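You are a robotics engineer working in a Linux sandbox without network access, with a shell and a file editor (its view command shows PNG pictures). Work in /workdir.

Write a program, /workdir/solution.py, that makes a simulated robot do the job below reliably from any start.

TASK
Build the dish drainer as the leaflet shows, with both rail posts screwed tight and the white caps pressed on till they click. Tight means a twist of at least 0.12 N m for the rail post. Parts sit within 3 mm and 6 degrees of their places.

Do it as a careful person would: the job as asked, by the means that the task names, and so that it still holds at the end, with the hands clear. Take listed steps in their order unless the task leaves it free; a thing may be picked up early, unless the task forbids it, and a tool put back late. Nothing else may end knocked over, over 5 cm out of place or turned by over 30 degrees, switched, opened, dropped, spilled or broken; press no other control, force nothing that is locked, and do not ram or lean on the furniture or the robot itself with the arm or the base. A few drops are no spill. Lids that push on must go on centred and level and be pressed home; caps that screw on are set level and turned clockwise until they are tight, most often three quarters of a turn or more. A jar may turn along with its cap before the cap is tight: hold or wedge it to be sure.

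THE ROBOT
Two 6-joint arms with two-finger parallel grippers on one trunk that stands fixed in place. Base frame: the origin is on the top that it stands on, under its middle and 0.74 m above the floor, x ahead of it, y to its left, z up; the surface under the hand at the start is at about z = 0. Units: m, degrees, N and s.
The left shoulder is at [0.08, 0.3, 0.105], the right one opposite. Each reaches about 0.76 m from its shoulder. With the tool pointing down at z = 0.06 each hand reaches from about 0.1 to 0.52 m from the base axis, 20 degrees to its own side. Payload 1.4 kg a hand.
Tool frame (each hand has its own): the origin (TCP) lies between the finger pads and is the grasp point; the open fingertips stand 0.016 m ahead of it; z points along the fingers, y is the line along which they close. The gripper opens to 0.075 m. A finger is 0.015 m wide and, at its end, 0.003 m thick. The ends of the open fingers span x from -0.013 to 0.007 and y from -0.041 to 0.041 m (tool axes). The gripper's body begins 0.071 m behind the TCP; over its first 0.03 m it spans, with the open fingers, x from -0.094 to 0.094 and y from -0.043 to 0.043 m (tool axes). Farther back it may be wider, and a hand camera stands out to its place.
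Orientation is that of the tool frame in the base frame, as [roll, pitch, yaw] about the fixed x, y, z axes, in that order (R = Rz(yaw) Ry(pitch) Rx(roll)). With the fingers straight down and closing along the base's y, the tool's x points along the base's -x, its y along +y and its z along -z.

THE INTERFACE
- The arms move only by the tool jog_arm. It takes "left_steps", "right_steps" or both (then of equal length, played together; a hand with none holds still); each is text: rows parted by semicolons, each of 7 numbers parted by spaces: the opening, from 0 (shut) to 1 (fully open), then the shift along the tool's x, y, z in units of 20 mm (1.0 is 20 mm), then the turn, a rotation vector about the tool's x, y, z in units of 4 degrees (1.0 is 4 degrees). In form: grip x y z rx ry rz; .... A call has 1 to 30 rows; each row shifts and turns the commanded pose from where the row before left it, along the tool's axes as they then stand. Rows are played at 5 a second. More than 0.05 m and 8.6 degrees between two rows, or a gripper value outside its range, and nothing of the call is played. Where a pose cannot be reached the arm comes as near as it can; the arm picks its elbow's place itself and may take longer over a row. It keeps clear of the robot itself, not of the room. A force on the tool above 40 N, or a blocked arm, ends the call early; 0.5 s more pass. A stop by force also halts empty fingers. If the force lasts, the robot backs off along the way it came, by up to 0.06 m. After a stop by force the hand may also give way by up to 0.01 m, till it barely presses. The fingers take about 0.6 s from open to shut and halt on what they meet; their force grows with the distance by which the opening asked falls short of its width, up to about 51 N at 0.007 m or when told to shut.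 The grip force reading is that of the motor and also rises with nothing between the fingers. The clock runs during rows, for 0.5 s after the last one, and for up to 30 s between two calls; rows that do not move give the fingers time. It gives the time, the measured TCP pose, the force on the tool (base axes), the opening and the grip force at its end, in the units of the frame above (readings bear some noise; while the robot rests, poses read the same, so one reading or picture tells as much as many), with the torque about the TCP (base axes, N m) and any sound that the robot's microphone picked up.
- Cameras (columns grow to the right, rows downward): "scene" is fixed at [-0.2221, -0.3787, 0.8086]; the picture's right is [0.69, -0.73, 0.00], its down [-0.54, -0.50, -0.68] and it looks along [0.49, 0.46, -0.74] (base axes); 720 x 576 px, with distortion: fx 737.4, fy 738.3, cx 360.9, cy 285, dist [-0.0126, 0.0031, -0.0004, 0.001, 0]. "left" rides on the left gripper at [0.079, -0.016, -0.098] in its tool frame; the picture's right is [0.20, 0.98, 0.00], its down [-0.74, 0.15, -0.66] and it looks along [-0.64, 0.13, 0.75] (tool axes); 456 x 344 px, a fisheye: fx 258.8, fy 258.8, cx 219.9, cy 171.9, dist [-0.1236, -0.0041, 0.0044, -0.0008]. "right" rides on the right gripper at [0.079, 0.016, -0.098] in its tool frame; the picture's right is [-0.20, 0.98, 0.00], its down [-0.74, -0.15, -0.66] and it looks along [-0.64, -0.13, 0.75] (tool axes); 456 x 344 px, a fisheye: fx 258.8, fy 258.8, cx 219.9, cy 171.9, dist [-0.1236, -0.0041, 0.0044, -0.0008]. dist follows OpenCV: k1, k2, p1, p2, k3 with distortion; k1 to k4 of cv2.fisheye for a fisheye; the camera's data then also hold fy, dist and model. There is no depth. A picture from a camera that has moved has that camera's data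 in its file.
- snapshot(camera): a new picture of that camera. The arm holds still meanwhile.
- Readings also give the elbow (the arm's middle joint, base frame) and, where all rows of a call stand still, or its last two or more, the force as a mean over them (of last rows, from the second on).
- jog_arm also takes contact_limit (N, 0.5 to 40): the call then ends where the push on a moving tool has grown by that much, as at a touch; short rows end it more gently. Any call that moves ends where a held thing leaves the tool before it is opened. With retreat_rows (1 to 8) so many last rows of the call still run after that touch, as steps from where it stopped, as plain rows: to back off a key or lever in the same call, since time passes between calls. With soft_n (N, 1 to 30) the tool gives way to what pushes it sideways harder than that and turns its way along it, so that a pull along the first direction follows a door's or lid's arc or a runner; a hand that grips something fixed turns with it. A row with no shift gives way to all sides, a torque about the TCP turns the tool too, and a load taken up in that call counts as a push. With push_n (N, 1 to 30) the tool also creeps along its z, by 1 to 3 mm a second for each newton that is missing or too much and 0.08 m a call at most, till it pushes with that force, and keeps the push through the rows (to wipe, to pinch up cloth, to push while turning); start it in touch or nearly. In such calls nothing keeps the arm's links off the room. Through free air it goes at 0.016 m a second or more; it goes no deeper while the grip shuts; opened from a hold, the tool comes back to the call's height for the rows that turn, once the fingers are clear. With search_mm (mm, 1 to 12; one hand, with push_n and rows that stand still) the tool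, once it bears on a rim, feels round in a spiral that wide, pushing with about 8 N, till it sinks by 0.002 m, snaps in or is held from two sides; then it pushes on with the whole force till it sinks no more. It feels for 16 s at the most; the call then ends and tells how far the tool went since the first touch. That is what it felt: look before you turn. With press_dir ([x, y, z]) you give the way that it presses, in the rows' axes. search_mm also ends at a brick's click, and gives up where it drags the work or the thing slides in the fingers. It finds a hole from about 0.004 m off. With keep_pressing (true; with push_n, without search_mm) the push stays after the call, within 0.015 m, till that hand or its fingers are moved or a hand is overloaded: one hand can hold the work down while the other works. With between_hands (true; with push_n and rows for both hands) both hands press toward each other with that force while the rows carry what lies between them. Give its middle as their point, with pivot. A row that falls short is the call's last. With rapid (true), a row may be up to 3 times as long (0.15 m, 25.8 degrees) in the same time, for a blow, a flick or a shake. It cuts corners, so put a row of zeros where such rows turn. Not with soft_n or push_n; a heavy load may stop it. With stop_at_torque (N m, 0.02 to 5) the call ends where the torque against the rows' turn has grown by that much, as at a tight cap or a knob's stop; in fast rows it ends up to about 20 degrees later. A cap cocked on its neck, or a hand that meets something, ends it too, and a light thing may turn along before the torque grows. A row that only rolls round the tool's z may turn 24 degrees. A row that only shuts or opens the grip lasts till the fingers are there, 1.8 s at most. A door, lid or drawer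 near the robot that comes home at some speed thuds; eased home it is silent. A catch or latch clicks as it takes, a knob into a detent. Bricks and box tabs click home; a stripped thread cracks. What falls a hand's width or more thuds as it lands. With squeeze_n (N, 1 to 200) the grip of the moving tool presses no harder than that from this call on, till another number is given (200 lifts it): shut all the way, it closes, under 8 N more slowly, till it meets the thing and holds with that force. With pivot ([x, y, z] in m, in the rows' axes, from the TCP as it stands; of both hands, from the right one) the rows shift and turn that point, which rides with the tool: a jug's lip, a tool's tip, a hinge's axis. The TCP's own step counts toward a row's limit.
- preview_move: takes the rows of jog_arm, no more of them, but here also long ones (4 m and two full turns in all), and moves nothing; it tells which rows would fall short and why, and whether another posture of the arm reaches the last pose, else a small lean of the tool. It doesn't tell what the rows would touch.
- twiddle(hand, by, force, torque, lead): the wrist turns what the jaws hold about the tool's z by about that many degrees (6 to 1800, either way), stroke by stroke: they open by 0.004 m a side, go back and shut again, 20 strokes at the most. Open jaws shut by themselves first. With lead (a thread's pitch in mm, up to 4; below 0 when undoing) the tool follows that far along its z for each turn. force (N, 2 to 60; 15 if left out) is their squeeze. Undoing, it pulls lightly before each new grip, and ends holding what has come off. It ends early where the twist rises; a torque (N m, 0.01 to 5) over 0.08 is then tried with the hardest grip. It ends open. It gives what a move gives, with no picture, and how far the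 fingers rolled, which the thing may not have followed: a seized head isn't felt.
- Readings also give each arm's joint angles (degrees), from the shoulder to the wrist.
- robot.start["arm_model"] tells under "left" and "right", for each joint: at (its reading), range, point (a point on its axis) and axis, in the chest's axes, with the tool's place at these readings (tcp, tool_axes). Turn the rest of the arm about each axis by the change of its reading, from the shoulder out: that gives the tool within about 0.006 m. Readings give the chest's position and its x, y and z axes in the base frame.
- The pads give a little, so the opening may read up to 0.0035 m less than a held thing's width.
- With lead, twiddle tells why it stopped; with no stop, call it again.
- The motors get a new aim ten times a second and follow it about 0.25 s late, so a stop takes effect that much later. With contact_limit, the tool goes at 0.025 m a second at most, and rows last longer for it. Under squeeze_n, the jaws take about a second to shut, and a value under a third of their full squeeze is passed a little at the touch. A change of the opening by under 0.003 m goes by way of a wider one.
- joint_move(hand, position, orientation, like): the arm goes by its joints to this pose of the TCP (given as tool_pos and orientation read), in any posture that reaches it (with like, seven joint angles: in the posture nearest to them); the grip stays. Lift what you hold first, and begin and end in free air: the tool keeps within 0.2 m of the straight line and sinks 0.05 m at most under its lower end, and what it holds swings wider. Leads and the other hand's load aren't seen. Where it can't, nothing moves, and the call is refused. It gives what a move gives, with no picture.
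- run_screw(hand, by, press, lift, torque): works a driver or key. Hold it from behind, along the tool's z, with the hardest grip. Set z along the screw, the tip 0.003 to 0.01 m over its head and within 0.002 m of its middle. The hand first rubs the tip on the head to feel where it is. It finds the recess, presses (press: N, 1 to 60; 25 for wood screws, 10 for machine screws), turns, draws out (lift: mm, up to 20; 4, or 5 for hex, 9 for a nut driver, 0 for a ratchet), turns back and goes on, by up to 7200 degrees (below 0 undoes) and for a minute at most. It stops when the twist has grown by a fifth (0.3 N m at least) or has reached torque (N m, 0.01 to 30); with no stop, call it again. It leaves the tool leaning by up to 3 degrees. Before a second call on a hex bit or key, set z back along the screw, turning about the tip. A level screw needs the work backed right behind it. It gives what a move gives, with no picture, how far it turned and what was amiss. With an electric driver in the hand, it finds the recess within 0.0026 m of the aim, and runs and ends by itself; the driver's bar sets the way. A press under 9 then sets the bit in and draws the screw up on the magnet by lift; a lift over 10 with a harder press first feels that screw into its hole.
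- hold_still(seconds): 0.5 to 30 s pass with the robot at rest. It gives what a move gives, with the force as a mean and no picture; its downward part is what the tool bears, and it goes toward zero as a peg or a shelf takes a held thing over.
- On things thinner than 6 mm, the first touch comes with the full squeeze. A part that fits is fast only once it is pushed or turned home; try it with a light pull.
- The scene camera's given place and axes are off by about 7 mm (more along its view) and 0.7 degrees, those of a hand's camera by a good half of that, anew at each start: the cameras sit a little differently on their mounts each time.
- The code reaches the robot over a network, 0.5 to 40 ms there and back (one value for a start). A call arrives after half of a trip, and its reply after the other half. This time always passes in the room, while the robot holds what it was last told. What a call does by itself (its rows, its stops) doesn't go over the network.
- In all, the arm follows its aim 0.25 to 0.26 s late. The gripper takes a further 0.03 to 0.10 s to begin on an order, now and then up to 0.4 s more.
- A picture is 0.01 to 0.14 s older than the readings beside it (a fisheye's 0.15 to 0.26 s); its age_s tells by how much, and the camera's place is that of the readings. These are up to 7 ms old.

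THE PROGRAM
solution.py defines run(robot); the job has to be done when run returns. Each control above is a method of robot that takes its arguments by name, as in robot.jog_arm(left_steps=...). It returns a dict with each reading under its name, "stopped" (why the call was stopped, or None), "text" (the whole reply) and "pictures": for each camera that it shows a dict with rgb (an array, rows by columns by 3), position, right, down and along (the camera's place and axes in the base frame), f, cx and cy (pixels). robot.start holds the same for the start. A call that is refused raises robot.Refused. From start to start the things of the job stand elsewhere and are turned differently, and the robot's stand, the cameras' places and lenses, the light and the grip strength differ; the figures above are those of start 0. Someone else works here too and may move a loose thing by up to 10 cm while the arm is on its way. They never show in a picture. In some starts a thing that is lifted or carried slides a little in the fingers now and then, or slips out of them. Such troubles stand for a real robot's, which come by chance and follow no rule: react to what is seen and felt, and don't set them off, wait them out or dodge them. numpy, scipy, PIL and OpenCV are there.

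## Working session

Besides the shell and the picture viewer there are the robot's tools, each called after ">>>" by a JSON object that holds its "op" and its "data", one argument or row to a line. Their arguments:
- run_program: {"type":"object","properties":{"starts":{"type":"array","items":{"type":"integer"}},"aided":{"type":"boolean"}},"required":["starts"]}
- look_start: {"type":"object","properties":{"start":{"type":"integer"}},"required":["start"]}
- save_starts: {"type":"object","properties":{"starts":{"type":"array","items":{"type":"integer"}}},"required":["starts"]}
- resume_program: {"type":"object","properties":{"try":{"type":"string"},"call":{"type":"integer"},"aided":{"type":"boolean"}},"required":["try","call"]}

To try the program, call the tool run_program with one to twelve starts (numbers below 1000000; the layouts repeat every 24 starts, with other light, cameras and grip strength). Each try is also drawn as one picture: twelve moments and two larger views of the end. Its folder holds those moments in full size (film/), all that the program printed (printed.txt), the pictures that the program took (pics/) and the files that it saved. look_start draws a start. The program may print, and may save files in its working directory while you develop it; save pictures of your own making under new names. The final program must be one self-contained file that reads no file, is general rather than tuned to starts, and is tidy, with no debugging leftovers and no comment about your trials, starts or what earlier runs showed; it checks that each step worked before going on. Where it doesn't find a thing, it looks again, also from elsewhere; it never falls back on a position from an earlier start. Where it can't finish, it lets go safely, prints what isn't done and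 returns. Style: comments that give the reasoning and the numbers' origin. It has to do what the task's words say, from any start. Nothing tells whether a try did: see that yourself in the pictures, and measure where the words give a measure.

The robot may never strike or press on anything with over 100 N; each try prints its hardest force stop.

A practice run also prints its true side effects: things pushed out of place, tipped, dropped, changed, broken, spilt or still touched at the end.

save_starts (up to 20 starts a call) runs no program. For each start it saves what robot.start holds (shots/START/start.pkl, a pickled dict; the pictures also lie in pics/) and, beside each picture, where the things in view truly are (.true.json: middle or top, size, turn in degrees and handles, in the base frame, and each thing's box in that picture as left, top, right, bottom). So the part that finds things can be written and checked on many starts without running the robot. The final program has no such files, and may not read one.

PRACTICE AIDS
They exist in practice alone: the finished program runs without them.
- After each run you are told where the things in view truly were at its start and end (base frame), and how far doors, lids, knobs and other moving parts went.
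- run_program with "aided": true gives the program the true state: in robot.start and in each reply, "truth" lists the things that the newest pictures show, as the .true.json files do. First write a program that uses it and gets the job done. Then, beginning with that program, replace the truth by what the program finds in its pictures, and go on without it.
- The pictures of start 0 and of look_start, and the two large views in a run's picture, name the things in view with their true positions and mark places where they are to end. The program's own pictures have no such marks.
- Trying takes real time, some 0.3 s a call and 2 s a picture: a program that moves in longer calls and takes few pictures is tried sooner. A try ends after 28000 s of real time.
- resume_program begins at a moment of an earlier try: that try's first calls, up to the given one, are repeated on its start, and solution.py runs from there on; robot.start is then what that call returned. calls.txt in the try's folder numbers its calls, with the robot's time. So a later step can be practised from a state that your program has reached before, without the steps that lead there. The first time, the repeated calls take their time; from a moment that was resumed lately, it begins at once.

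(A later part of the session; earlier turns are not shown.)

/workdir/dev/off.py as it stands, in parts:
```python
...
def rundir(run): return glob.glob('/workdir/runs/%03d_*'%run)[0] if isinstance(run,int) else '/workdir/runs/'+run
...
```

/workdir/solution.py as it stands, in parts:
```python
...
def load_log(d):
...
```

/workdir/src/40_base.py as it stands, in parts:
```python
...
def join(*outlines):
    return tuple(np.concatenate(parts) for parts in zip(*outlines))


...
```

```bash
cd /workdir && cat src/85_fit.py src/90_job.py; cat dev/logwrap.py
```

```text
# ---------------------------------------------------------------- fitting parts

# A leaning end catches in its hole from 0 to 9 mm short of it. Where it lands, try by try (mm along and across the drag):
LANDINGS = [(-4, 0), (-7, 0), (-5, 2.5), (-5, -2.5), (-9, 0)]
PUSHES = (6.0, 15.0, 22.0)  # N; most parts sink under the first, and a cap clicks at about 12 N
MAX_BEND = 10 * DEG         # the farthest that a push may take a joint's aim from the joint
SCREW_SQUEEZE = 42.0        # N; the pads slip round a post at about 0.3 N m then, which is tight and spares the thread
TIGHT = 0.14                # N m beyond the wrist's own friction; the task asks for 0.12
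SEATED = 2.2 * MM           # the task allows 3 mm, and the pictures tell a height to within 1 mm


class Fitter:
    """The hand work: taking a part, easing it into its place, and making it fast."""

    def __init__(self, world, eyes, survey, planner):
        self.world, self.eyes, self.survey, self.planner = world, eyes, survey, planner

    def take(self, carry):
        """Grips a part; tells False, before touching it, if it has to be planned for anew."""
        part, arm, kind = carry.part, carry.arm, carry.part.kind
        planned = carry.place @ carry.hold
        grasp = inverse(part.pose) @ planned
        self.world.go(arm, arm.joints_for(shift(z=clear_above(part, planned)) @ planned), carry.opening)
        if not self.survey.sight(part, [self.eyes.look(arm)]) > STILL_THERE:
            self.survey.doubt(part)
        tool = part.pose @ grasp
        if norm((tool - planned)[:3, 3]) > 9 * MM:
            return False
        spare = apply(tool, FINGERTIPS)[:, 2].min() - part.skin[:, 2].min()
        # A low part leaves no room for an error in height, so the fingertips go on till they touch what it lies on.
        rises = np.r_[np.arange(clear_above(part, tool), 14 * MM, -7 * MM), np.array([11, 8, 5.5, 3, 1, 0]) * MM]
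        arm.move(arm.joints_for(shift(z=rises - (spare + 2 * MM) * (spare < 8 * MM)) @ tool))
        trace('  at', apply(inverse(arm.pose), tool[:3, 3]) * 1000, 'tips', (apply(arm.pose, FINGERTIPS)[:, 2].min() - part.skin[:, 2].min()) * 1000, arm.force)
        arm.grip(0.0, squeeze_n=200)
        trace('  gripped', arm.width * 1000, arm.reply[arm.side + '_gripper_force'])
        if not arm.grips(kind):
            self.survey.doubted.append(part)
            raise Setback(f"the {kind.name} is not between the fingers")
        # The jaws centre the part and square it to their pads.
        local = inverse(arm.pose) @ tool
        local = pose(local[:3, 3] * [1, 0, 1]) @ spin(1, turn_of(local)[1]) @ inverse(carry.hold)
        part.put(arm.pose @ local, arm)
        arm.held, arm.heard = part, ""
        return True

    def see_held(self, arm, view):
        """Finds how far the part has slid or turned between the pads."""
        part, tool, expected = arm.held, arm.pose, arm.held.pose
        axis = expected[:3, 0 if part.kind is RAIL else 2]
        frame = pose(apply(tool, PAD), np.c_[axis, np.cross(tool[:3, 1], axis), tool[:3, 1]])
        spread = np.array([2 * MM, 1 * MM, 0.5 * MM, 0.1 * DEG, 0.5 * DEG, 1.5 * DEG])
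        along = part.kind.half.max() / 4
        place, support = self.eyes.fit(part, [view], (along, 2 * MM), spread, True, frame)
        if support < FOUND:
            for turned in frame @ spin(2, np.arange(-21, 22, 3) * DEG):
                part.put(turned @ inverse(frame) @ expected, arm)
                other, share = self.eyes.fit(part, [view], (along, 7 * MM), spread, True, turned)
                if share - 0.1 > support:
                    place, support = other, share - 0.1
        trace('  held', support, (apply(place, part.kind.low * EZ) - apply(expected, part.kind.low * EZ)) @ frame[:3, :3] * 1000, turn_of(place @ inverse(expected)) @ frame[:3, :3] / DEG)
        part.put(place if support > 0.5 else expected, arm)

    def approach(self, arm, site, way):
        """Brings the held part over its place, and looks at both. way(place, side) gives the part's pose there."""
        part = arm.held
        (cost,), (place,), (side,) = self.planner.stances(arm, part, site, inverse(part.local)[None])
        if np.isinf(cost):
            raise Setback(f"the {part.kind.name} cannot be placed as it is held")
        turn = inverse(site.pose) @ place
        self.world.go(arm, arm.joints_for(way(place, side) @ inverse(part.local)))
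        view = self.eyes.look(arm)
        if site.parent and self.survey.sight(site.parent, [view]) < STILL_THERE:
            self.survey.doubt(site.parent)
        self.see_held(arm, view)
        return site.pose @ turn, side

    def set_down(self, arm, site):
        """Lowers the held part onto the table till it rests there."""
        place = self.approach(arm, site, lambda place, _: shift(z=HOVER) @ place)[0]
        rises = np.array([11, 8, 5, 2, 0, -2, -3]) * MM
        arm.move(arm.joints_for(shift(z=rises) @ place @ inverse(arm.held.local)))

    def offer(self, arm, site, landing):
        """Starts the held part in its place; tells whether it went in.

        Holes have no lead-in and the arm is good to a millimetre or two only. So the part lands leaning, short of
        its place, is dragged till its low edge catches, and is stood up there with a little wiggle.
        """
        part, kind = arm.held, arm.held.kind

        def axes(place, side):
            """Along the drag, across it, and up. Parts with a hole are dragged against their lean."""
            toward = unit((place @ leaning(kind, side))[:3, 2] * [1, 1, 0]) * (-1 if kind in (CAP, RAIL) else 1)
            return np.array([toward, np.cross(EZ, toward), EZ])

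        def poses(place, side, rows):
            """Rows give the lower end's way along the drag and height over the rim in mm, and the share of the lean."""
            return np.array([pose([way, landing[1], height + site.depth / MM] @ axes(place, side) * MM)
                             @ place @ leaning(kind, side * share) for way, height, share in rows])

        stance = self.approach(arm, site, lambda *stance: poses(*stance, [(landing[0], HOVER / MM, 1)])[0])
        self.eyes.calibration.loosen(1.5 * MM)
        frame, end = axes(*stance), apply(part.local, kind.low * EZ)

        def move(rows, forces, still=0):
            """Gives where the lower end has got to, in mm."""
            path = arm.joints_for(poses(*stance, rows) @ inverse(part.local))
            arm.move(path, forces=forces @ frame, point=end, still=still)
            gap = frame @ (apply(arm.pose, end) - apply(site.pose, (kind.low + site.depth) * EZ)) / MM
            trace('    end', gap, frame[:2] @ part.pose[:3, 2] / DEG, frame @ arm.force)
            return gap

        give = frame @ arm.give(end) @ frame.T
        trace('  offer side', stance[1], landing, 'give', give[2] * 1000, np.diag(give)[:2] * 1000)
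        landed = move([(landing[0], z, 1) for z in (11, 7, 4, 1, -2)], np.outer([0, 0, 0, -1, -2], EZ))
        # The soft wrist turns a push along the drag into a rise; the downward force has to outweigh that.
        ways = np.linspace(min(landed[0], -2), 2, 4 + int(max(-landed[0], 0) / 2))[1:]
        drag = np.minimum(1.3 + 0.6 * np.arange(len(ways)), 2.5)
        down = np.clip((drag * give[2, 0] + 3 * MM) / give[2, 2], 2.5, 6)
        wiggle = (-1) ** np.arange(len(ways)) * 0.3
        dragged = move([(way, landed[2] - 1, 1) for way in ways], np.c_[drag, wiggle, -down], 1)
        if dragged[0] > 9 and dragged[2] > landed[2] - 2:
            return False
        # Way, depth and lean of the end; force along the drag, across it, and up.
        rows = np.array([(1, -3, 0.8, 2, 0.8, -4), (1, -4, 0.6, 2, -0.8, -4), (1, -5, 0.4, 2, 0.8, -4), (1, -6, 0.2, 1.5, -0.8, -4),
                         (0, -7, 0, 1, 0.8, -4), (0, -8, 0, 0, -0.8, -4), (0, -9, 0, 0, 0, -4)])
        stood = move(rows[:, :3] + [0, landed[2], 0], rows[:, 3:])
        return stood[2] < min(landed[2], 1) - 4.5

    def press(self, arm, site):
        """Pushes the started part home along its axis, so that the loose base is not shoved; tells whether it is in."""
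        part, kind = arm.held, arm.held.kind
        point = apply(part.local, kind.low * EZ)

        def height():
            return (part.pose - site.pose)[2, 3]

        for push in PUSHES:
            end = pose(apply(arm.pose, point))
            upright = end @ nudge(np.r_[0, 0, 0, np.cross(part.pose[:3, 2], EZ)]) @ inverse(end) @ arm.pose
            path = arm.joints_for(shift(z=-max(height(), MM) * np.array([0.4, 0.7] + [1] * 7)) @ upright)
            push = min(push, MAX_BEND / np.abs(arm.rates(arm.q, point)[2] / STIFFNESS).max())
            # A little sideways force that goes round frees a part that has jammed askew.
            forces = np.outer(np.r_[np.linspace(4, push, 6), push, push / 2, 2], -EZ)
            arm.move(path, forces=forces + np.r_[circle(1.0, 3), circle(1.0, 3), np.zeros((3, 3))], point=point)
            trace('  pressed', push, (part.pose - site.pose)[:3, 3] * 1000, part.pose[:2, 2] / DEG, arm.force, arm.heard)
            if "snap" in arm.heard if kind is CAP else abs(height()) < 2.5 * MM:
                return True
            if height() < (-7 if kind is CAP else 0) * MM:
                break
        return abs(height()) < (7 if kind is CAP else 5) * MM

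    def start_thread(self, arm, site):
        """Turns the post a little under a push, after which it stands by itself."""
        post, turns = arm.held, spin(2, -np.arange(STROKE_STEP, FIRST_TURN + DEG, STROKE_STEP))
        place = shift(z=THREAD) @ site.pose @ spin(2, yaw_of(inverse(site.pose) @ post.pose))
        arm.move(arm.joints_for(place @ turns @ inverse(post.local)), forces=-PUSHES[0] * EZ, point=post.local[:3, 3], still=1)
        trace('  started', (post.pose - site.pose)[:3, 3] * 1000, arm.force)
        return (post.pose - site.pose)[2, 3] < THREAD + 4 * MM

    def place(self, arm, site):
        """Puts the held part in a place and lets go of it."""
        part = arm.held
        fasten = self.start_thread if part.kind is POST and site.final else self.press
        if not site.depth:
            self.set_down(arm, site)
        elif not (site.has(part) and fasten(arm, site)):
            if not any(self.offer(arm, site, landing) and fasten(arm, site) for landing in LANDINGS):
                raise Setback(f"the {part.kind.name} does not go into its place")
        arm.grip(part.kind.width + PLAY)
        part.put(site.pose, site.parent)
        arm.held = None

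    def screw(self, post):
        """Turns the started post clockwise, stroke by stroke, till it is down and two strokes running find it tight."""
        (arm, stroke), opening = self.planner.swing(post), POST.width + PLAY
        trace('  stroke', arm.side, len(stroke), np.arcsin(norm(stroke[0][:2, 2])) / DEG)
        self.world.go(arm, arm.joints_for(post.pose @ stroke[0]), opening)
        friction, tight = 0.08, 0
        # The thread takes about four turns.
        for count in range(int(2400 * DEG / ((len(stroke) - 1) * STROKE_STEP))):
            self.eyes.calibration.loosen(1.5 * MM)
            view = self.eyes.look(arm)
            if self.survey.sight_base(view) < STILL_THERE:
                self.survey.doubt(post.parent)
            if tight >= (5 if self.height(post, [view]) > SEATED else 2):
                return
            path = arm.joints_for(post.pose @ stroke)
            arm.grip(0.0, squeeze_n=SCREW_SQUEEZE)
            if not arm.grips(POST):
                self.survey.doubted.append(post)
                raise Setback("the post is not between the fingers")
            arm.move(path[1:], forces=-(2.0 if count else 5.0) * EZ, point=inverse(stroke[0])[:3, 3])
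            tight = tight + 1 if arm.twist > friction + TIGHT else 0
            trace('  turned', arm.twist, friction, arm.force, (arm.pose - post.pose @ stroke[-1])[:3, 3] * 1000, arm.reply.get('heard'))
            arm.grip(opening)
            arm.move(path[-2::-1], still=1)
            # The way back, with open jaws, shows the wrist's own friction.
            friction = (friction + max(-arm.twist, 0.06)) / 2
        raise Setback("the post does not get tight")

    def height(self, part, views):
        """How far the worst point of a part on the base is above its place; not a number if the pictures do not show it."""
        frame = pose(part.pose[:3, 3], np.c_[EZ, EX, EY])
        spread = np.array([3 * MM, 0.3 * MM, 0.3 * MM, 0.3 * DEG, 0.5 * DEG, 0.5 * DEG])
        place, support = self.eyes.fit(part, views, (12 * MM, 0.1 * MM), spread, True, frame)
        trace('  seated', support, (place - part.pose)[:3, 3] * 1000, place[:2, 2] / DEG)
        return max((apply(place, part.kind.skin()) - part.skin)[:, 2], key=abs) if support > 0.55 else np.nan

    def confirm(self, arm, part):
        """Checks that a part sits in its place: a cap by its click, the others by a picture, or by some from elsewhere."""
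        if part.kind is CAP:
            if "snap" not in arm.heard:
                raise Setback("the cap has not clicked")
            return
        for look in (lambda: [self.eyes.look(arm)], lambda: self.eyes.tour(part.skin[::5], 3)):
            views = look()
            self.survey.sight(part.parent, views)
            height = self.height(part, views)
            if abs(height) < SEATED:
                return
        part.put(shift(z=np.nan_to_num(height)) @ part.pose, part.parent)
        self.survey.doubted.append(part)
        raise Setback(f"the {part.kind.name} is not seen to sit in its place")


# ---------------------------------------------------------------- the job

TRIES = 12      # for each step; a regrasp, or a part that is found elsewhere, also takes one


class Job:
    def __init__(self, robot):
        self.robot, self.world = robot, World(robot)
        for arm in self.world.arms:
            arm.find_mount(robot.start["pictures"][arm.side])
        self.eyes = Eyes(self.world, robot.start["pictures"])
        self.survey, self.planner = Survey(self.world, self.eyes), Planner(self.world)
        self.fitter = Fitter(self.world, self.eyes, self.survey, self.planner)

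    def persist(self, step, *arguments):
        """Repeats a step till it tells that it is done; after a setback, it goes on from how things are then."""
        self.planner.shunned, self.survey.vouched = [], []
        for _ in range(TRIES):
            try:
                self.regroup()
                if step(*arguments):
                    return True
            except (Setback, self.robot.Refused) as setback:
                trace('SETBACK')
                print(f"Setback: {setback}.")
                for arm in self.world.arms:
                    self.planner.shun(arm, arm.q)
        return False

    def regroup(self):
        """Frees the hands of what they are not meant to hold, and looks for what has slipped out or is in doubt."""
        for arm in self.world.arms:
            part = arm.held
            if part and not arm.grips(part.kind):
                print(f"The {part.kind.name} has slipped out of the {arm.side} hand.")
                arm.held = None
                part.put(part.pose)
                self.world.things.remove(part)
                self.survey.doubted.append(part)
            if not arm.held and not arm.opening:
                arm.grip(arm.width + PLAY)
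        self.survey.resolve()

    def advance(self, goal):
        """Carries a part to the goal, or nearer to it; tells whether it is fitted."""
        world, fitter = self.world, self.fitter
        parts = [part for part in world.of(goal.kind) if not part.fitted]
        if not parts:
            self.survey.locate(Thing(goal.kind, goal.pose))
            return False
        # What is in a hand, or on the base but not fitted, comes first; else the parts near the robot do.
        parts.sort(key=lambda part: norm(part.middle[:2] - [0.15, 0.05]))
        parts = ([part for part in parts if part.parent in world.arms]
                 or [part for part in parts if part.parent is goal.parent or world.distances(part.skin, [goal.parent], FAR).min() < 2 * MM]
                 or parts)
        part, arm = parts[0], None
        if not (goal.kind is POST and part.parent is goal.parent and goal.has(part)):
            carry = self.planner.plan(parts, goal)
            part, arm = carry.part, carry.arm
            trace(goal.kind.name, arm.side, 'pitch', np.arctan2(carry.hold[0, 2], -carry.hold[2, 2]) / DEG, 'cost', self.planner.cost, part.middle * 1000, 'to', carry.site.middle * 1000, 't', arm.reply['clock'])
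            if not arm.held and not fitter.take(carry):
                return False
            fitter.place(arm, carry.site)
            if carry.site is not goal:
                return False
        if goal.kind is POST:
            fitter.screw(part)
        else:
            fitter.confirm(arm, part)
        part.fitted = True
        return True

    def withdraw(self):
        """Puts down what is still in a hand, and takes the hands away."""
        for arm in sorted(self.world.arms, key=lambda arm: -sweep(arm.q, PARKED)):
            if arm.held:
                hold = inverse(arm.held.local)[None]
                self.fitter.place(arm, min(self.planner.relays(arm.held),
                                           key=lambda site: self.planner.stances(arm, arm.held, site, hold)[0][0]))
            self.world.park(arm)
        return True

    def build(self):
        """Gives the names of the parts that are not fitted."""
        if not self.survey.base and not self.persist(self.survey.first_look):
            return ["all parts"]
        goals = sites(self.survey.base)
        for count, goal in enumerate(goals):
            if skip(self, goal): continue  # trace
            checkpoint(self)  # trace
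            if count and (goal.kind is not goals[count - 1].kind or goal.kind in (POST, CAP)):
                self.persist(self.survey.review)
            if not self.persist(self.advance, goal):
                return [goal.kind.name for goal in goals[count:]]
        return []


def run(robot):
    job = Job(robot)
    missing = job.build()
    job.persist(job.withdraw)
    print(f"Not fitted: {', '.join(missing)}." if missing else "The dish drainer is built.")


import pickle, time, sys, os, glob, json, traceback
np.set_printoptions(precision=2, suppress=True, linewidth=200)
RESUME = None
ROBOT = []
def trace(*a): print('[%d]' % (len(ROBOT[-1].log) - 1) if ROBOT else '', *['%.2f' % x if isinstance(x, (float, np.floating)) else x for x in a])
def load_log(d):
    out = []
    with open(d + '/log.pkl', 'rb') as f:
        try:
            while True: out.append(pickle.load(f))
        except EOFError: pass
    if isinstance(out[0], list):
        out = out[0]; fs = sorted(glob.glob(d + '/pics/*.png'), key=lambda f: int(os.path.basename(f).split('_')[0]))
        def P(f): return dict(json.load(open(f[:-4] + '.json')), rgb=np.fromfile(f, np.uint8))
        out[0][2]['pictures'] = {f.split('_')[-1][:-4]: P(f) for f in fs[:3]}; fs = fs[3:]
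        for e in out:
            if e[0] == 'snapshot': e[2]['pictures'] = {e[1]['camera']: P(fs.pop(0))}
    return out
def pack(r): return dict(r, pictures={k: dict(p, rgb=cv2.imencode('.png', np.asarray(p['rgb'])[..., ::-1])[1]) for k, p in r.get('pictures', {}).items()})
def unpack(r): return dict(r, pictures={k: dict(p, rgb=cv2.imdecode(p['rgb'], 1)[..., ::-1].copy()) for k, p in r.get('pictures', {}).items()})
class End(BaseException): pass
class Logged:
    """Logs calls; first replays `past` (a loaded log)."""
    def __init__(s, robot, past=()):
        ROBOT.append(s); s.r = robot; s.past = past; s.log = []; s.f = open('log.pkl', 'wb') if robot else None
        s.Refused = robot.Refused if robot else type('Refused', (Exception,), {})
        s.start = unpack(past[0][2]) if past else robot.start
        s.add(past[0] if past else ('start', {}, pack(robot.start)))
    def add(s, e):
        s.log.append(e)
        if s.f: pickle.dump(e, s.f); s.f.flush()
    def __getattr__(s, name):
        if name.startswith('__'): raise AttributeError(name)
        def call(**kw):
            if len(s.log) < len(s.past):
                e = s.past[len(s.log)]; assert e[0] == name, (len(s.log), e[0], name); s.add(e)
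                if isinstance(e[2], str): raise s.Refused(e[2])
                if len(s.log) == len(s.past): print('--- live from here')
                return unpack(e[2])
            if not s.r: raise End()
            t = time.time()
            try: r = getattr(s.r, name)(**kw)
            except s.Refused as e:
                s.add((name, kw, str(e))); raise
            s.add((name, kw, dict(pack(r), real=time.time() - t)))
            return r
        return call
def run(robot):
    out = sys.stdout; sys.stderr = sys.stdout = open('out.txt', 'w', buffering=1); t = time.time()
    try: main(Logged(robot, load_log('/workdir/runs/' + RESUME[0])[:RESUME[1] + 1] if RESUME else ()))
    except Exception: traceback.print_exc(limit=-4, file=sys.stdout)
    finally: print('real', round(time.time() - t), 'cpu', round(time.process_time())); sys.stdout.close(); sys.stderr = sys.stdout = out


# ---- checkpoints: state_<call>.pkl
G = {}; FROM = None
def skip(job, goal): return False
def checkpoint(job):
    robot = ROBOT[-1] if ROBOT else None
    if not robot or not robot.r: return
    w, e = job.world, job.eyes; names = {id(v): k for k, v in globals().items() if isinstance(v, Kind)}
    def T(t): return dict(kind=names.get(id(t.kind)) or [s.__dict__ for s in t.kind.solids], parent=w.things.index(t.parent) if t.parent in w.things else None, attrs={k: v for k, v in t.__dict__.items() if k not in ('kind', 'parent')})
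    pickle.dump(dict(arms=[{k: v for k, v in a.__dict__.items() if k not in ('robot', 'held', 'reply')} for a in w.arms], things=[T(t) for t in w.things], unseen=[T(t) for t in w.unseen],
                     cal=(e.calibration.state, e.calibration.doubt), grey=[e.grey[a] for a in w.arms], rng=w.random.bit_generator.state), open('state_%d.pkl' % (len(robot.log) - 1), 'wb'))
def restore(job, run, call):
    d = pickle.load(open('/workdir/runs/%s/state_%d.pkl' % (run, call), 'rb')); w, e = job.world, job.eyes
    def T(t):
        if isinstance(t['kind'], str): kind = globals()[t['kind']]
        else:
            ss = [Solid(0, 1, 1) for _ in t['kind']]; [s.__dict__.update(x) for s, x in zip(ss, t['kind'])]; kind = Kind('obstacle', None, *ss)
        th = Thing(kind, pose()); th.__dict__.update(t['attrs']); return th
    w.things = [T(t) for t in d['things']]; w.unseen = [T(t) for t in d['unseen']]; w.table = w.things[0]; w.random.bit_generator.state = d['rng']
    for th, t in zip(w.things, d['things']): th.parent = None if t['parent'] is None else w.things[t['parent']]
    for a, x, g in zip(w.arms, d['arms'], d['grey']): a.__dict__.update(x); e.grey[a] = g
    job.survey.base = w.of(BASE)[0]; e.calibration = Calibration(w.arms, pose()); e.calibration.state, e.calibration.doubt = d['cal']
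def resumed(robot, run, call, offline=False):
    """A job restored at a checkpoint; offline, the rest of the log is replayed."""
    log = load_log('/workdir/runs/' + run); r = Logged(robot, log if offline else log[:call + 1])
    for x in log[1:call + 1]: r.add(x)
    job = G['j'] = Job(r); restore(job, run, call); return job
def main(robot):
    job = G['j'] = resumed(robot.r, *FROM) if FROM else Job(robot)
    missing = job.build(); job.persist(job.withdraw); trace('END missing', missing, job.world.arms[0].reply['clock'])
```

```bash
cd /workdir && cat dev/t.sh dev/sn.py dev/ed.py dev/rv.py; grep -n "^def \|^class " dev/off.py; grep -n -i "setback\|slipped\|END\|No .* is to be" runs/023_start3/out.txt | head -30
```

```text
#!/bin/sh
# t.sh RUN A B [exclude regex]
awk -v a=$2 -v b=$3 '{ if (match($0,/^\[[0-9]+\]/)) n=substr($0,2,RLENGTH-2)+0; if (n>=a && n<=b) print }' /workdir/runs/$1/out.txt | grep -vE "SETBACK|${4:-XXXX}" | tr -s ' ' | cut -c1-150 | awk '!s[$0]++'
exec(open('/workdir/dev/off.py').read())
snaps(sys.argv[1],range(int(sys.argv[2]),int(sys.argv[3])+1),sc=float(sys.argv[4]) if len(sys.argv)>4 else 1,cols=int(sys.argv[5]) if len(sys.argv)>5 else 4)
def sub(p,a,b,n=1):
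    p='/workdir/src/'+p if not p.startswith('/') else p
    s=open(p).read();assert s.count(a)>=1,('missing',p,a);assert n is None or s.count(a)==n,('count',s.count(a),a);open(p,'w').write(s.replace(a,b))
def between(p,a,b,new):
    p='/workdir/src/'+p if not p.startswith('/') else p
    s=open(p).read();assert s.count(a)==1,(s.count(a),a);i=s.index(a);j=s.index(b,i+1) if b else len(s);open(p,'w').write(s[:i]+new+s[j:])
# offline: rebuild views from a log.  V=log_views(job,log,a,b)
def log_views(job,log,a,b):
    out=[]
    for i,(n,kw,r) in enumerate(log[:b+1]):
        if isinstance(r,str) or i==0: continue
        if 'left_tool_pos' in r and n!='snapshot':
            for arm in job.world.arms: arm.note(r)
        if n=='snapshot' and i>=a:
            arm=job.world.arms[kw['camera']=='right'];v=arm.view(unpack(r)['pictures'][arm.side],arm.width);v.limbs=limbs(job.world.other(arm))+limbs(arm,arm.q)[:2];v.call=i;out.append(v)
    return out
def offline_first_look(run):
    log=load_log(rundir(run));job=Job(Logged(None,log));V=log_views(job,log,0,120)
    def tour(points,count,known=(),arm=None):
        vs=[V.pop(0) for _ in range(min(count,len(V)))]
        for v in vs: v.pose=v.arm.true_pose(v.q)@v.arm.mount
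        job.eyes.views=job.eyes.views+vs;return vs or job.eyes.views
    job.eyes.tour=tour
    for a in job.world.arms: a.move=lambda *x,**k:None
    job.survey.first_look();return job
7:def pic(f):
9:def rundir(run): return glob.glob('/workdir/runs/%03d_*'%run)[0] if isinstance(run,int) else '/workdir/runs/'+run
10:def rpic(run,n): return pic(glob.glob(rundir(run)+'/pics/%03d_*.png'%n)[0])
11:def spic(s,c): return pic(f'/workdir/shots/{s}/pics/000_{c}.png')
12:def show(v,sets=(),sc=2,box=None,gamma=1,text=None):
24:def Replay(run,upto=10**9): return Logged(None,load_log(rundir(run))[:upto+1])
25:def v8():
31:def ortho(v,T,u,w,res=0.25,step=10,gamma=0.8):
45:def replay_views(run,*files,quiet=True):
56:def side(v,p,u,w,res,step=10):
59:def truth(s):
64:def snaps(run,sel=None,sc=1,cols=4,gamma=1):
71:def events(run):
77:def track(run,name,a=0,b=9999):
83:def aim_history(run):
28:[61] SETBACK
29:Setback: the rail post does not show where it was.
37:[74] SETBACK
38:Setback: the left hand cannot reach there.
47:[84]     end [-6.02 -0.84 -2.15] [12.2   0.01] [ 4.03 -1.76  4.5 ]
48:[85]     end [ 5.6   0.34 -3.82] [11.46 -0.31] [-6.55  0.83  0.4 ]
49:[86]     end [ 4.28 -2.66 -3.36] [-1.28  0.71] [ 2.   -0.12  7.1 ]
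53:[90]     end [-7.87  0.77 -1.62] [11.88 -0.5 ] [ 4.4  -1.11  3.5 ]
54:[91]     end [ 1.9   0.46 -7.59] [12.4  -0.51] [-7.66  1.69 -2.2 ]
55:[92]     end [18.51 -0.88 -7.68] [-2.78  0.03] [ 5.38 -0.52  3.6 ]
117:[179]     end [-0.79 -0.14 -7.31] [11.1  0. ] [0.62 1.21 3.6 ]
118:[180]     end [ 0.16 -0.63 -7.11] [12.38 -0.02] [-6.87  1.28  2.6 ]
119:[181]     end [ 5.3   0.96 -9.34] [-0.06 -0.06] [7.85 0.01 8.9 ]
123:[185]     end [-6.99 -1.15 -0.27] [11.77  0.17] [-0.04 -0.92  7.7 ]
124:[186]     end [ 3.25 -0.71 -2.68] [11.77  0.42] [-5.85 -0.67  4.2 ]
125:[187]     end [ 6.88 -0.32 -7.76] [-0.56  0.1 ] [8.84 0.2  6.5 ]
192:[286]     end [-5.54  0.45 -0.38] [-10.69  -0.01] [ 3.7 -0.2  5.2]
193:[287]     end [ 1.82  0.42 -9.21] [-9.53 -0.14] [-3.21 -0.22 -0.8 ]
194:[288]     end [  0.71  -0.36 -18.85] [ 0.2  -0.34] [ 4.36 -1.51  3.  ]
214:[308]     end [-0.13  0.33 -5.6 ] [ 5.22 -0.18] [-4.57  1.41  1.6 ]
215:[309]     end [  1.41   0.44 -14.18] [ 5.52 -0.08] [-8.7  -0.07  0.  ]
216:[310]     end [  0.57  -1.31 -18.  ] [-0.31  0.29] [-0.1  -1.14  6.7 ]
236:[330]     end [-1.62  0.11 -0.31] [12.05 -0.22] [ 2.77  0.84 10.  ]
237:[331]     end [ 0.56  1.8  -5.42] [12.46 -0.34] [-8.63  1.24  1.1 ]
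238:[332]     end [  0.34  -1.62 -18.43] [0.16 0.46] [-0.54  1.09  4.3 ]
250:[345]     end [-2.39 -0.66 -6.35] [12.05 -0.07] [0.07 0.31 4.2 ]
251:[346]     end [ 0.36  1.89 -6.96] [12.92 -0.7 ] [-6.47  2.96  3.3 ]
252:[347]     end [ -0.08  -1.05 -19.29] [0.71 0.06] [ 2.05 -0.53  5.5 ]
264:[360]     end [-2.79  0.86 -1.99] [12.11 -0.41] [ 1.7  -1.06  9.4 ]
265:[361]     end [ 0.61  1.22 -4.95] [12.44 -0.58] [-6.69  3.14  2.5 ]
```

```bash
cd /workdir && grep -nE "^Setback|slipped|END miss|No .* is to be|pitch" runs/023_start3/out.txt | cut -c1-140 | tr -s ' ' | awk '{k=$0; sub(/^[0-9]+:/,"",k); if (!s[k]++) print}' | head -40; sed -n 1,90p dev/off.py | sed -n '12,23p;59,83p'
```

```text
25:[59] rail post right pitch 66.00 cost 5.92 [ 289.77 -160.16 79.6 ] to [446.66 242.78 85.5 ] t 98.30
29:Setback: the rail post does not show where it was.
34:[72] rail post left pitch 42.00 cost 5.73 [ 290.85 -158.99 79.63] to [446.66 242.78 85.5 ] t 149.70
38:Setback: the left hand cannot reach there.
39:[75] rail post left pitch 34.00 cost 3.83 [ 290.67 -158.97 79.51] to [446.66 242.78 85.5 ] t 155.60
109:[171] rail post right pitch 34.00 cost 1.92 [ 359.09 -176.19 79.58] to [447.18 47.12 85.5 ] t 369.10
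185:[277] cloth rail left pitch 34.00 cost 2.46 [222.28 158.44 8. ] to [440.17 142.57 151. ] t 584.00
207:[300] cutlery cup right pitch 18.00 cost 1.02 [127.9 -26.18 49.96] to [406.24 -16.77 60. ] t 641.80
228:[322] plate peg left pitch 34.00 cost 1.44 [212.47 366.31 53.58] to [389.06 78.71 57.5 ] t 682.40
242:[336] plate peg left pitch 34.00 cost 1.51 [257.74 358.39 53.59] to [388.99 120.14 57.5 ] t 707.50
256:[351] plate peg left pitch 34.00 cost 1.79 [168.69 376.2 53.64] to [388.59 160.64 57.5 ] t 732.30
270:[366] plate peg left pitch 34.00 cost 1.39 [299.12 352.32 53.71] to [388.02 200.54 57.5 ] t 757.60
284:[381] plate peg left pitch 34.00 cost 1.37 [341.81 340.75 53.73] to [387.78 240.37 57.5 ] t 781.10
304:[402] plate peg left pitch 42.00 cost 1.86 [223.42 424.58 53.69] to [321.05 78.24 57.5 ] t 813.00
342:Setback: the plate peg does not go into its place.
343:[440] plate peg left pitch 50.10 cost 1.57 [288.41 105.61 30.14] to [319.33 76.77 57.5 ] t 890.80
381:[475] plate peg left pitch 50.10 cost 1.57 [287.96 109.03 28.82] to [319.47 76.92 57.5 ] t 969.10
419:[510] plate peg left pitch 50.10 cost 1.57 [283.73 110.9 27.62] to [319.34 77.16 57.5 ] t 1047.60
457:[545] plate peg left pitch 50.10 cost 1.57 [281.14 113.35 29.53] to [319.59 77.45 57.5 ] t 1123.80
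495:[580] plate peg left pitch 50.10 cost 1.57 [274.87 115.56 27.97] to [319.5 77.28 57.5 ] t 1199.20
533:[615] plate peg left pitch 50.10 cost 1.57 [271.2 115.67 29.02] to [318.96 77.37 57.5 ] t 1273.90
571:[650] plate peg left pitch 50.10 cost 1.57 [269.41 116.85 31.86] to [318.94 77.57 57.5 ] t 1349.50
609:[685] plate peg left pitch 50.10 cost 1.57 [270.23 116.11 34.97] to [319.23 77.47 57.5 ] t 1424.80
637:Setback: the plate peg cannot be placed as it is held.
640:Setback: no grasp brings the plate peg to its place.
671:[711] END missing ['plate peg', 'plate peg', 'plate peg', 'plate peg', 'plate peg', 'glass peg', 'glass peg', 'glass peg', 'cap', 'cap',
def show(v,sets=(),sc=2,box=None,gamma=1,text=None):
    im=(255*(np.clip(v.rgb[...,::-1],0,255)/255)**gamma).astype(np.uint8);o=np.zeros(2)
    if box is not None:
        x0,y0,x1,y1=[int(b) for b in box];im=cv2.copyMakeBorder(im,300,300,300,300,0)[y0+300:y1+300,x0+300:x1+300];o=np.array([x0,y0])
    im=cv2.resize(im,None,fx=sc,fy=sc,interpolation=cv2.INTER_CUBIC)
    for pts,col in zip(sets,[(0,255,0),(0,0,255),(255,255,0),(255,0,255),(0,255,255),(255,0,0)]*9):
        for p in np.reshape(pts,(-1,2)):
            if np.all(np.abs(p)<3000): cv2.circle(im,tuple(int(round(c*16)) for c in((p-o+.5)*sc-.5)),16,col,-1,cv2.LINE_AA,4)
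    if v.fisheye: im=im[::-1,::-1].copy()
    if text: cv2.putText(im,str(text),(3,14),0,0.5,(0,255,255),1)
    return im
exec(open('/workdir/dev/logwrap.py').read())
def truth(s):
    out={}
    for f in glob.glob(f'/workdir/shots/{s}/pics/*.true.json'):
        for t in json.load(open(f))['things']: out[(t['name'],tuple(t.get('centre',())))]=t
    return list(out.values())
def snaps(run,sel=None,sc=1,cols=4,gamma=1):
    ims=[]
    for i,(n,kw,r) in enumerate(load_log(rundir(run))):
        if n=='snapshot' and (sel is None or i in sel):
            ims.append(show(View(list(unpack(r)['pictures'].values())[0]),sc=sc,text=f"{i} {kw['camera']}",gamma=gamma))
    mont(ims,cols)
STD={'taken','stopped','text','clock','chest position','chest axes','pictures','real','truth','arm_model'}
def events(run):
    for i,(n,kw,r) in enumerate(load_log(rundir(run))):
        if isinstance(r,str): print(i,n,'REFUSED',r);continue
        x={k:v for k,v in r.items() if k not in STD and not k.startswith(('left_','right_')) and 'allow' not in k and 'mean' not in k}
        ls=[l for l in r.get('text','').split('\n') if l.split(':')[0] not in r and l.strip() and n!='snapshot' and i]
        if x or ls or r.get('stopped'): print(i,n,x,ls,r.get('stopped'))
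def track(run,name,a=0,b=9999):
    last=None
    for i,(n,kw,r) in enumerate(load_log(rundir(run))):
        if a<=i<=b and not isinstance(r,str) and n=='snapshot':
            t=[(*[round(c*1000,1) for c in t['centre']],t['yaw']) for t in r.get('truth',[]) if t['name']==name]
            if t and t!=last: print(i,*t);last=t
def aim_history(run):
```

```bash
cd /workdir && dev/t.sh 023_start3 381 450; python3 dev/sn.py 023_start3 402 445 1 4
```

```text
[381] plate peg left pitch 34.00 cost 1.37 [341.81 340.75 53.73] to [387.78 240.37 57.5 ] t 781.10
[384] sight holder of the plate pegs 0.82 [261. 387.92 11.21] [0.61 0.29] [-0.01 0.03]
[384] sight plate peg 0.87 [342.58 340.59 53.7 ] [ 0.22 -0.33] [-0. 0.01]
[385] at [-1.07 -1.66 -2.17] tips 66.53 [0.4 0.4 1.7]
[386] gripped 10.60 53.80
[389] base 47 48 11.14 [ 0.08 -1.1 ] -0.04
[389] held 0.80 [ 2.36 0.63 -0.29] [ 0. -0.07 -0.33]
[389] offer side -1 (-4, 0) give [-6.56 0.64 7.07] [7.96 8.01]
[390] end [-5.63 -3.49 1.69] [12.61 0.37] [ 2.69 -0.97 10.5 ]
[391] end [ 0.31 -3.17 2.02] [12.72 0.27] [-4.69 -0.31 4.4 ]
[392] end [-1.05 -5.02 0.04] [1.49 0.86] [ 4.78 -0.69 11.6 ]
[395] base 67 68 0.90 [0.15 0.4 ] -0.04
[395] held 0.66 [-0.04 -0.02 0.41] [-0. 0.17 -0.03]
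[395] offer side -1 (-7, 0) give [-6.58 -0.85 7.05] [8.06 8.02]
[396] end [-5.22 -0.99 1.07] [11.8 0.06] [ 3.68 1.65 11.8 ]
[397] end [ 2.95 0.04 -1.95] [12.06 -0.4 ] [-6.56 0.6 3.3 ]
[398] end [ 2.27 1.18 -16.67] [-0.58 -0.7 ] [-0.53 -1. 3.2 ]
[399] pressed 6.00 [-1.64 -0.89 1.61] [-0.76 0.59] [ 0.7 -0.5 5.4] 
[401] base 78 82 0.38 [ 0.15 -0.2 ] 0.09
[401] seated 0.82 [ 0.03 0.06 -0.01] [0.06 0.11]
[402] plate peg left pitch 42.00 cost 1.86 [223.42 424.58 53.69] to [321.05 78.24 57.5 ] t 813.00
[405] sight holder of the plate pegs 0.52 [260.11 390.95 11.21] [-0.89 3.03] [-0.01 0.03]
[405] sight plate peg 0.92 [222.62 428.37 53.71] [0.49 1.15] [-0.03 0.04]
[406] at [ 2.39 0.28 -2.82] tips 68.31 [ 2. -1.1 1.7]
[407] gripped 10.60 53.80
[411] base 87 87 13.10 [-1.59 -0.75] -0.11
[411] held 0.86 [ 2.26 -1.73 1.12] [-0. 0.49 -0.15]
[411] offer side 1 (-4, 0) give [4.27 0.06 3.62] [10.56 7.71]
[412] end [-3.32 0.38 -0.73] [11.31 -0.14] [0.55 0.74 8.1 ]
[413] end [ 5.24 1.82 -2.2 ] [10.86 -0.35] [-4.33 0.86 2.3 ]
[414] end [10.2 1.14 -0.87] [-3.07 -0.29] [ 2.32 -0.23 7.5 ]
[417] base 85 85 0.32 [-0.1 -0.15] -0.01
[417] held 0.60 [-2.79 -9.49 0.64] [-0.01 -0.3 5.73]
[417] offer side 1 (-7, 0) give [3.97 0.05 3.28] [10.69 7.61]
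[418] end [-9.87 1.8 -4.3 ] [12.08 -2.15] [0.12 1.69 6.8 ]
[419] end [ 5.42 3.06 -8.62] [11.14 -2.31] [-4.12 0.92 1.3 ]
[420] end [10.01 0.87 -6.25] [-2.79 -2.17] [ 1.13 -0.08 8.6 ]
[423] base 78 79 2.91 [1.1 1.73] 0.42
[423] held 0.56 [-6.1 -6.86 3.07] [-0.02 -0.12 2.68]
[423] offer side 1 (-5, 2.5) give [4.72 0.12 3.9 ] [10.42 7.79]
[424] end [-17.97 4.52 -11.87] [14.06 -6.83] [-0.7 1.12 2.4 ]
[425] end [ 5.85 5.04 -16.34] [11.1 -6.69] [-4.44 -0.51 -0.4 ]
[426] end [ 10.05 1.52 -13.74] [-2.61 -6.09] [-0.07 1. 7.4 ]
[429] base 69 69 0.38 [0.28 0.02] -0.07
[429] held 0.57 [-2.57 1.62 3.37] [ 0.03 -0.97 -0.99]
[429] offer side 1 (-5, -2.5) give [5.09 1.29 4.5 ] [10.23 8.04]
[430] end [-17.64 -4.01 -6.26] [ 14.08 -12.98] [0.82 0.25 2.2 ]
[431] end [ 5.19 -2.46 -8.68] [ 11.3 -13.17] [-4.77 1.49 -1. ]
[432] end [-30.75 -10.56 -34.94] [ 5.51 -11.5 ] [ 0.67 -0.76 2.1 ]
[433] pressed 6.00 [-29.12 32.11 -27.51] [ 0.31 -1.91] [ 1.2 -2. 0.5] 
[436] base 62 63 4.38 [-1.5 -2.16] -0.05
[436] held 0.47 [ 3.36 -34.71 16.19] [-0.9 -0.26 20.08]
[436] offer side 1 (-9, 0) give [4.83 1.31 4.33] [10.31 7.76]
[437] end [-21.64 0.03 -6.45] [ 14.05 -13.03] [0.23 0.96 2.3 ]
[438] end [ 6.7 -0.54 -7.8 ] [ 11.04 -13.12] [-3.9 0.32 -1.9 ]
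[439] end [-29.3 -8.22 -33.68] [ 5.27 -11.55] [ 0.33 -0.88 1.8 ]
[440] pressed 6.00 [-32.21 30.04 -28.03] [ 1.57 -1.45] [ 2.9 -1.1 0.6] 
Setback: the plate peg does not go into its place.
[440] plate peg left pitch 50.10 cost 1.57 [288.41 105.61 30.14] to [319.33 76.77 57.5 ] t 890.80
[443] base 65 66 0.69 [-0. 0.41] -0.01
[443] held 0.40 [-5.82 -0.98 10.01] [-0.02 0.09 0.31]
[443] offer side 1 (-4, 0) give [4.79 1.31 4.34] [10.33 7.77]
[444] end [-16.56 -1.04 -6.72] [ 14.22 -13.02] [-1.07 1.07 2.3 ]
[445] end [ 5.26 -1.51 -8.85] [ 11.37 -12.85] [-4.13 1. -1.2 ]
[446] end [-29.8 -7.23 -34.52] [ 5.62 -11.63] [ 0.48 -0.36 1.1 ]
[447] pressed 6.00 [-29.04 32.25 -28.21] [ 0.79 -1.87] [ 1.4 -1.5 0.8] 
[450] base 59 63 2.47 [0.22 0.18] 0.08
[450] held 0.43 [-6.56 -1.72 10.6 ] [-0.04 0.33 0.68]
[450] offer side 1 (-7, 0) give [4.78 1.36 4.35] [10.31 7.72]
```

View /workdir/v/m.png

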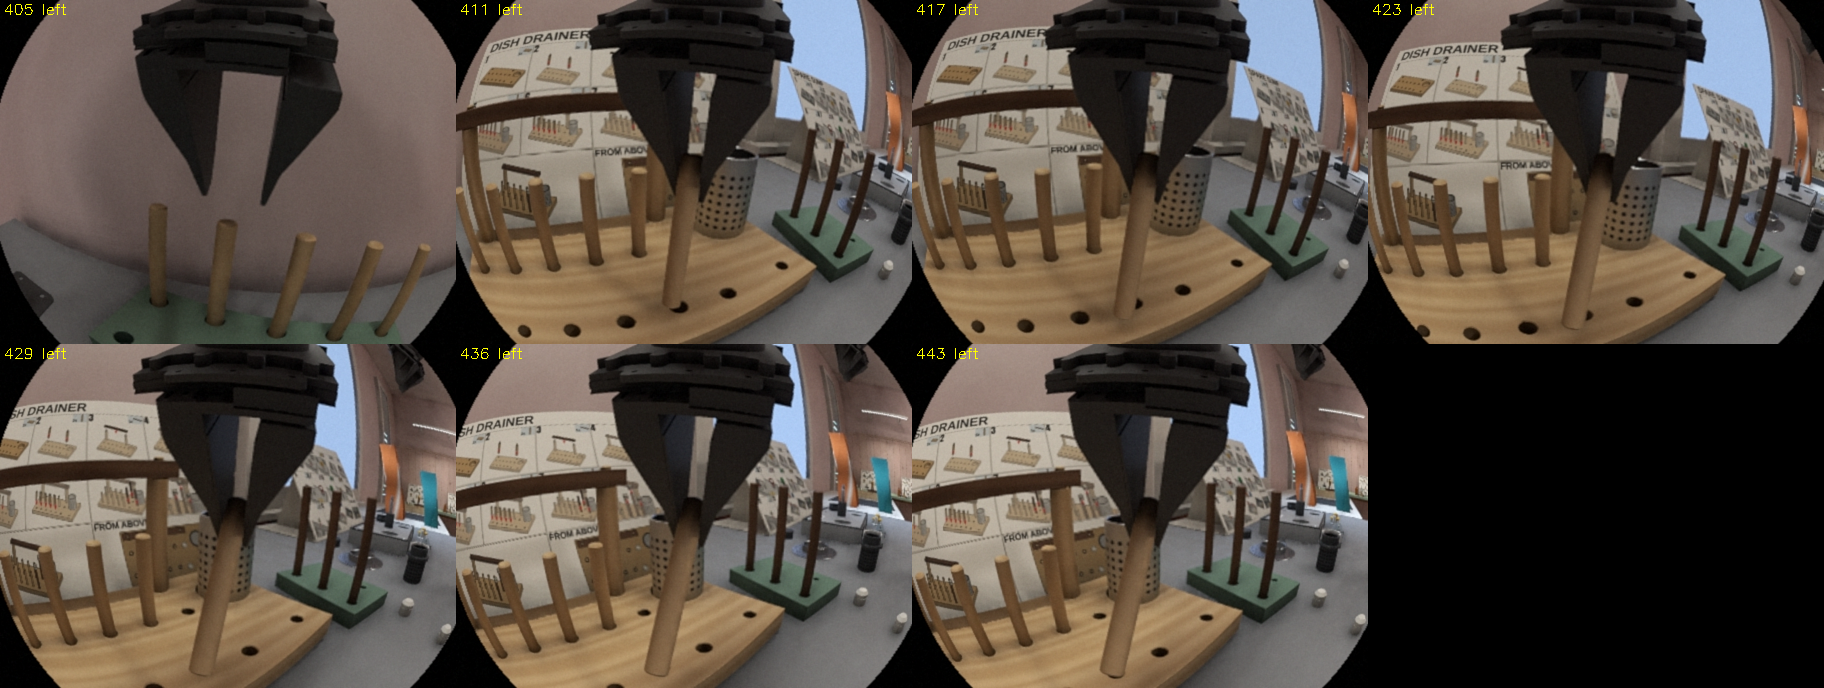

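```bash
cd /workdir && tail -qn1 runs/023_start*/out.txt; cat > /tmp/a.py <<'E'
exec(open('/workdir/dev/off.py').read())
log=load_log(rundir('023_start3'))
for i in (411,417,423,429):
    for t in log[i][2]['truth']:
        if t['name'] in('base',) or ('peg' in t['name'] and t['centre'][2]>0.08): print(i,t)
print([t['name'] for t in log[411][2]['truth']])
E
python3 /tmp/a.py; diff <(cat src/*.py) <(head -n $(cat src/*.py | wc -l) runs/023_start3/solution.py 2>/dev/null) | head -5; ls runs/023_start3 | head -30
```

```text
real 660 cpu 36
real 280 cpu 38
real 583 cpu 37
real 2507 cpu 95
real 338 cpu 61
real 2006 cpu 97
real 2789 cpu 323
real 2362 cpu 219
411 {'name': 'plate peg', 'centre': [0.334, 0.078, 0.087], 'size': [0.012, 0.012, 0.095], 'yaw': 133.0, 'tilt': 12, 'foot_top_z': [0.039, 0.134]}
417 {'name': 'plate peg', 'centre': [0.327, 0.082, 0.086], 'size': [0.012, 0.012, 0.095], 'yaw': 130.0, 'tilt': 23, 'foot_top_z': [0.04, 0.133]}
423 {'name': 'plate peg', 'centre': [0.325, 0.081, 0.091], 'size': [0.012, 0.012, 0.095], 'yaw': 128.0, 'tilt': 31, 'foot_top_z': [0.047, 0.135]}
429 {'name': 'plate peg', 'centre': [0.321, 0.075, 0.098], 'size': [0.012, 0.012, 0.095], 'yaw': 117.0, 'tilt': 35, 'foot_top_z': [0.056, 0.141]}
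['drainer base', 'plate peg', 'plate peg', 'plate peg', 'plate peg', 'plate peg', 'plate peg', 'plate peg', 'plate peg', 'plate peg', 'plate peg', 'glass peg', 'glass peg', 'glass peg', 'cloth rail', 'cutlery cup']
calls.txt
film
film.png
log.pkl
out.txt
pics
printed.txt
solution.py
state_162.pkl
state_268.pkl
state_291.pkl
state_313.pkl
state_335.pkl
state_350.pkl
state_365.pkl
state_380.pkl
state_401.pkl
state_46.pkl
```

```bash
cd /workdir && cat > dev/offers.py <<'E'
import re,sys,glob,numpy as np
def nums(s): return [float(x) for x in re.findall(r'-?\d+\.?\d*',s)]
def offers(pat):
    R=[]
    for f in sorted(glob.glob('/workdir/runs/%s/out.txt'%pat)):
        cur=None;held=None;o=None
        for l in open(f):
            m=re.match(r'\[(\d+)\] (\w[\w ]+?) (left|right) pitch (\S+)',l)
            if m: cur=dict(run=f.split('/')[-2],kind=m[2],arm=m[3],pitch=float(m[4]),n=0);continue
            m=re.match(r'\[(\d+)\]\s+(held|offer side|end|pressed|started|gripped|at) (.*)',l)
            if not m or not cur: continue
            v=nums(m[3])
            if m[2]=='held': held=v
            elif m[2]=='at': cur['at']=v[:3]
            elif m[2]=='offer side': o=dict(cur,call=int(m[1]),side=v[0],landing=v[1:3],give=v[3:],held=held,ends=[],ok=False);R.append(o);cur['n']+=1
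            elif m[2]=='end': o['ends'].append(v)
            elif m[2] in('pressed','started') and o:
                p=v[1:4] if m[2]=='pressed' else v[:3]; o['ok']=np.hypot(*p[:2])<9; o['p']=p
    return R
if __name__=='__main__':
    R=[o for o in offers(sys.argv[1]) if o['n']==0 and 'at' in o]
    for k in sorted({o['kind'] for o in R}):
        for s in (1,-1):
            S=[o for o in R if o['kind']==k and (o['give'][0]>0)==(s>0)]
            print(k,'push' if s>0 else 'pull',sum(o['ok'] for o in S),len(S))
    for o in R:
        if not o['ok'] or len(sys.argv)>2 and sys.argv[2] in o['kind']:
            print(o['run'],o['call'],o['kind'][:7],int(o['pitch']),int(o['side']),'give',o['give'][0],o['give'][2],o['give'][3],'|',*[' '.join('%.0f'%x for x in e[:3])+' |' for e in o['ends']],'OK' if o['ok'] else 'FAIL')
E
python3 dev/offers.py '02[23]_*' peg
```

```text
Traceback (most recent call last):
  File "/workdir/dev/offers.py", line 21, in <module>
    R=[o for o in offers(sys.argv[1]) if o['n']==0 and 'at' in o]
                  ~~~~~~^^^^^^^^^^^^^
  File "/workdir/dev/offers.py", line 16, in offers
    elif m[2]=='end': o['ends'].append(v)
                      ~^^^^^^^^
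TypeError: 'NoneType' object is not subscriptable
```

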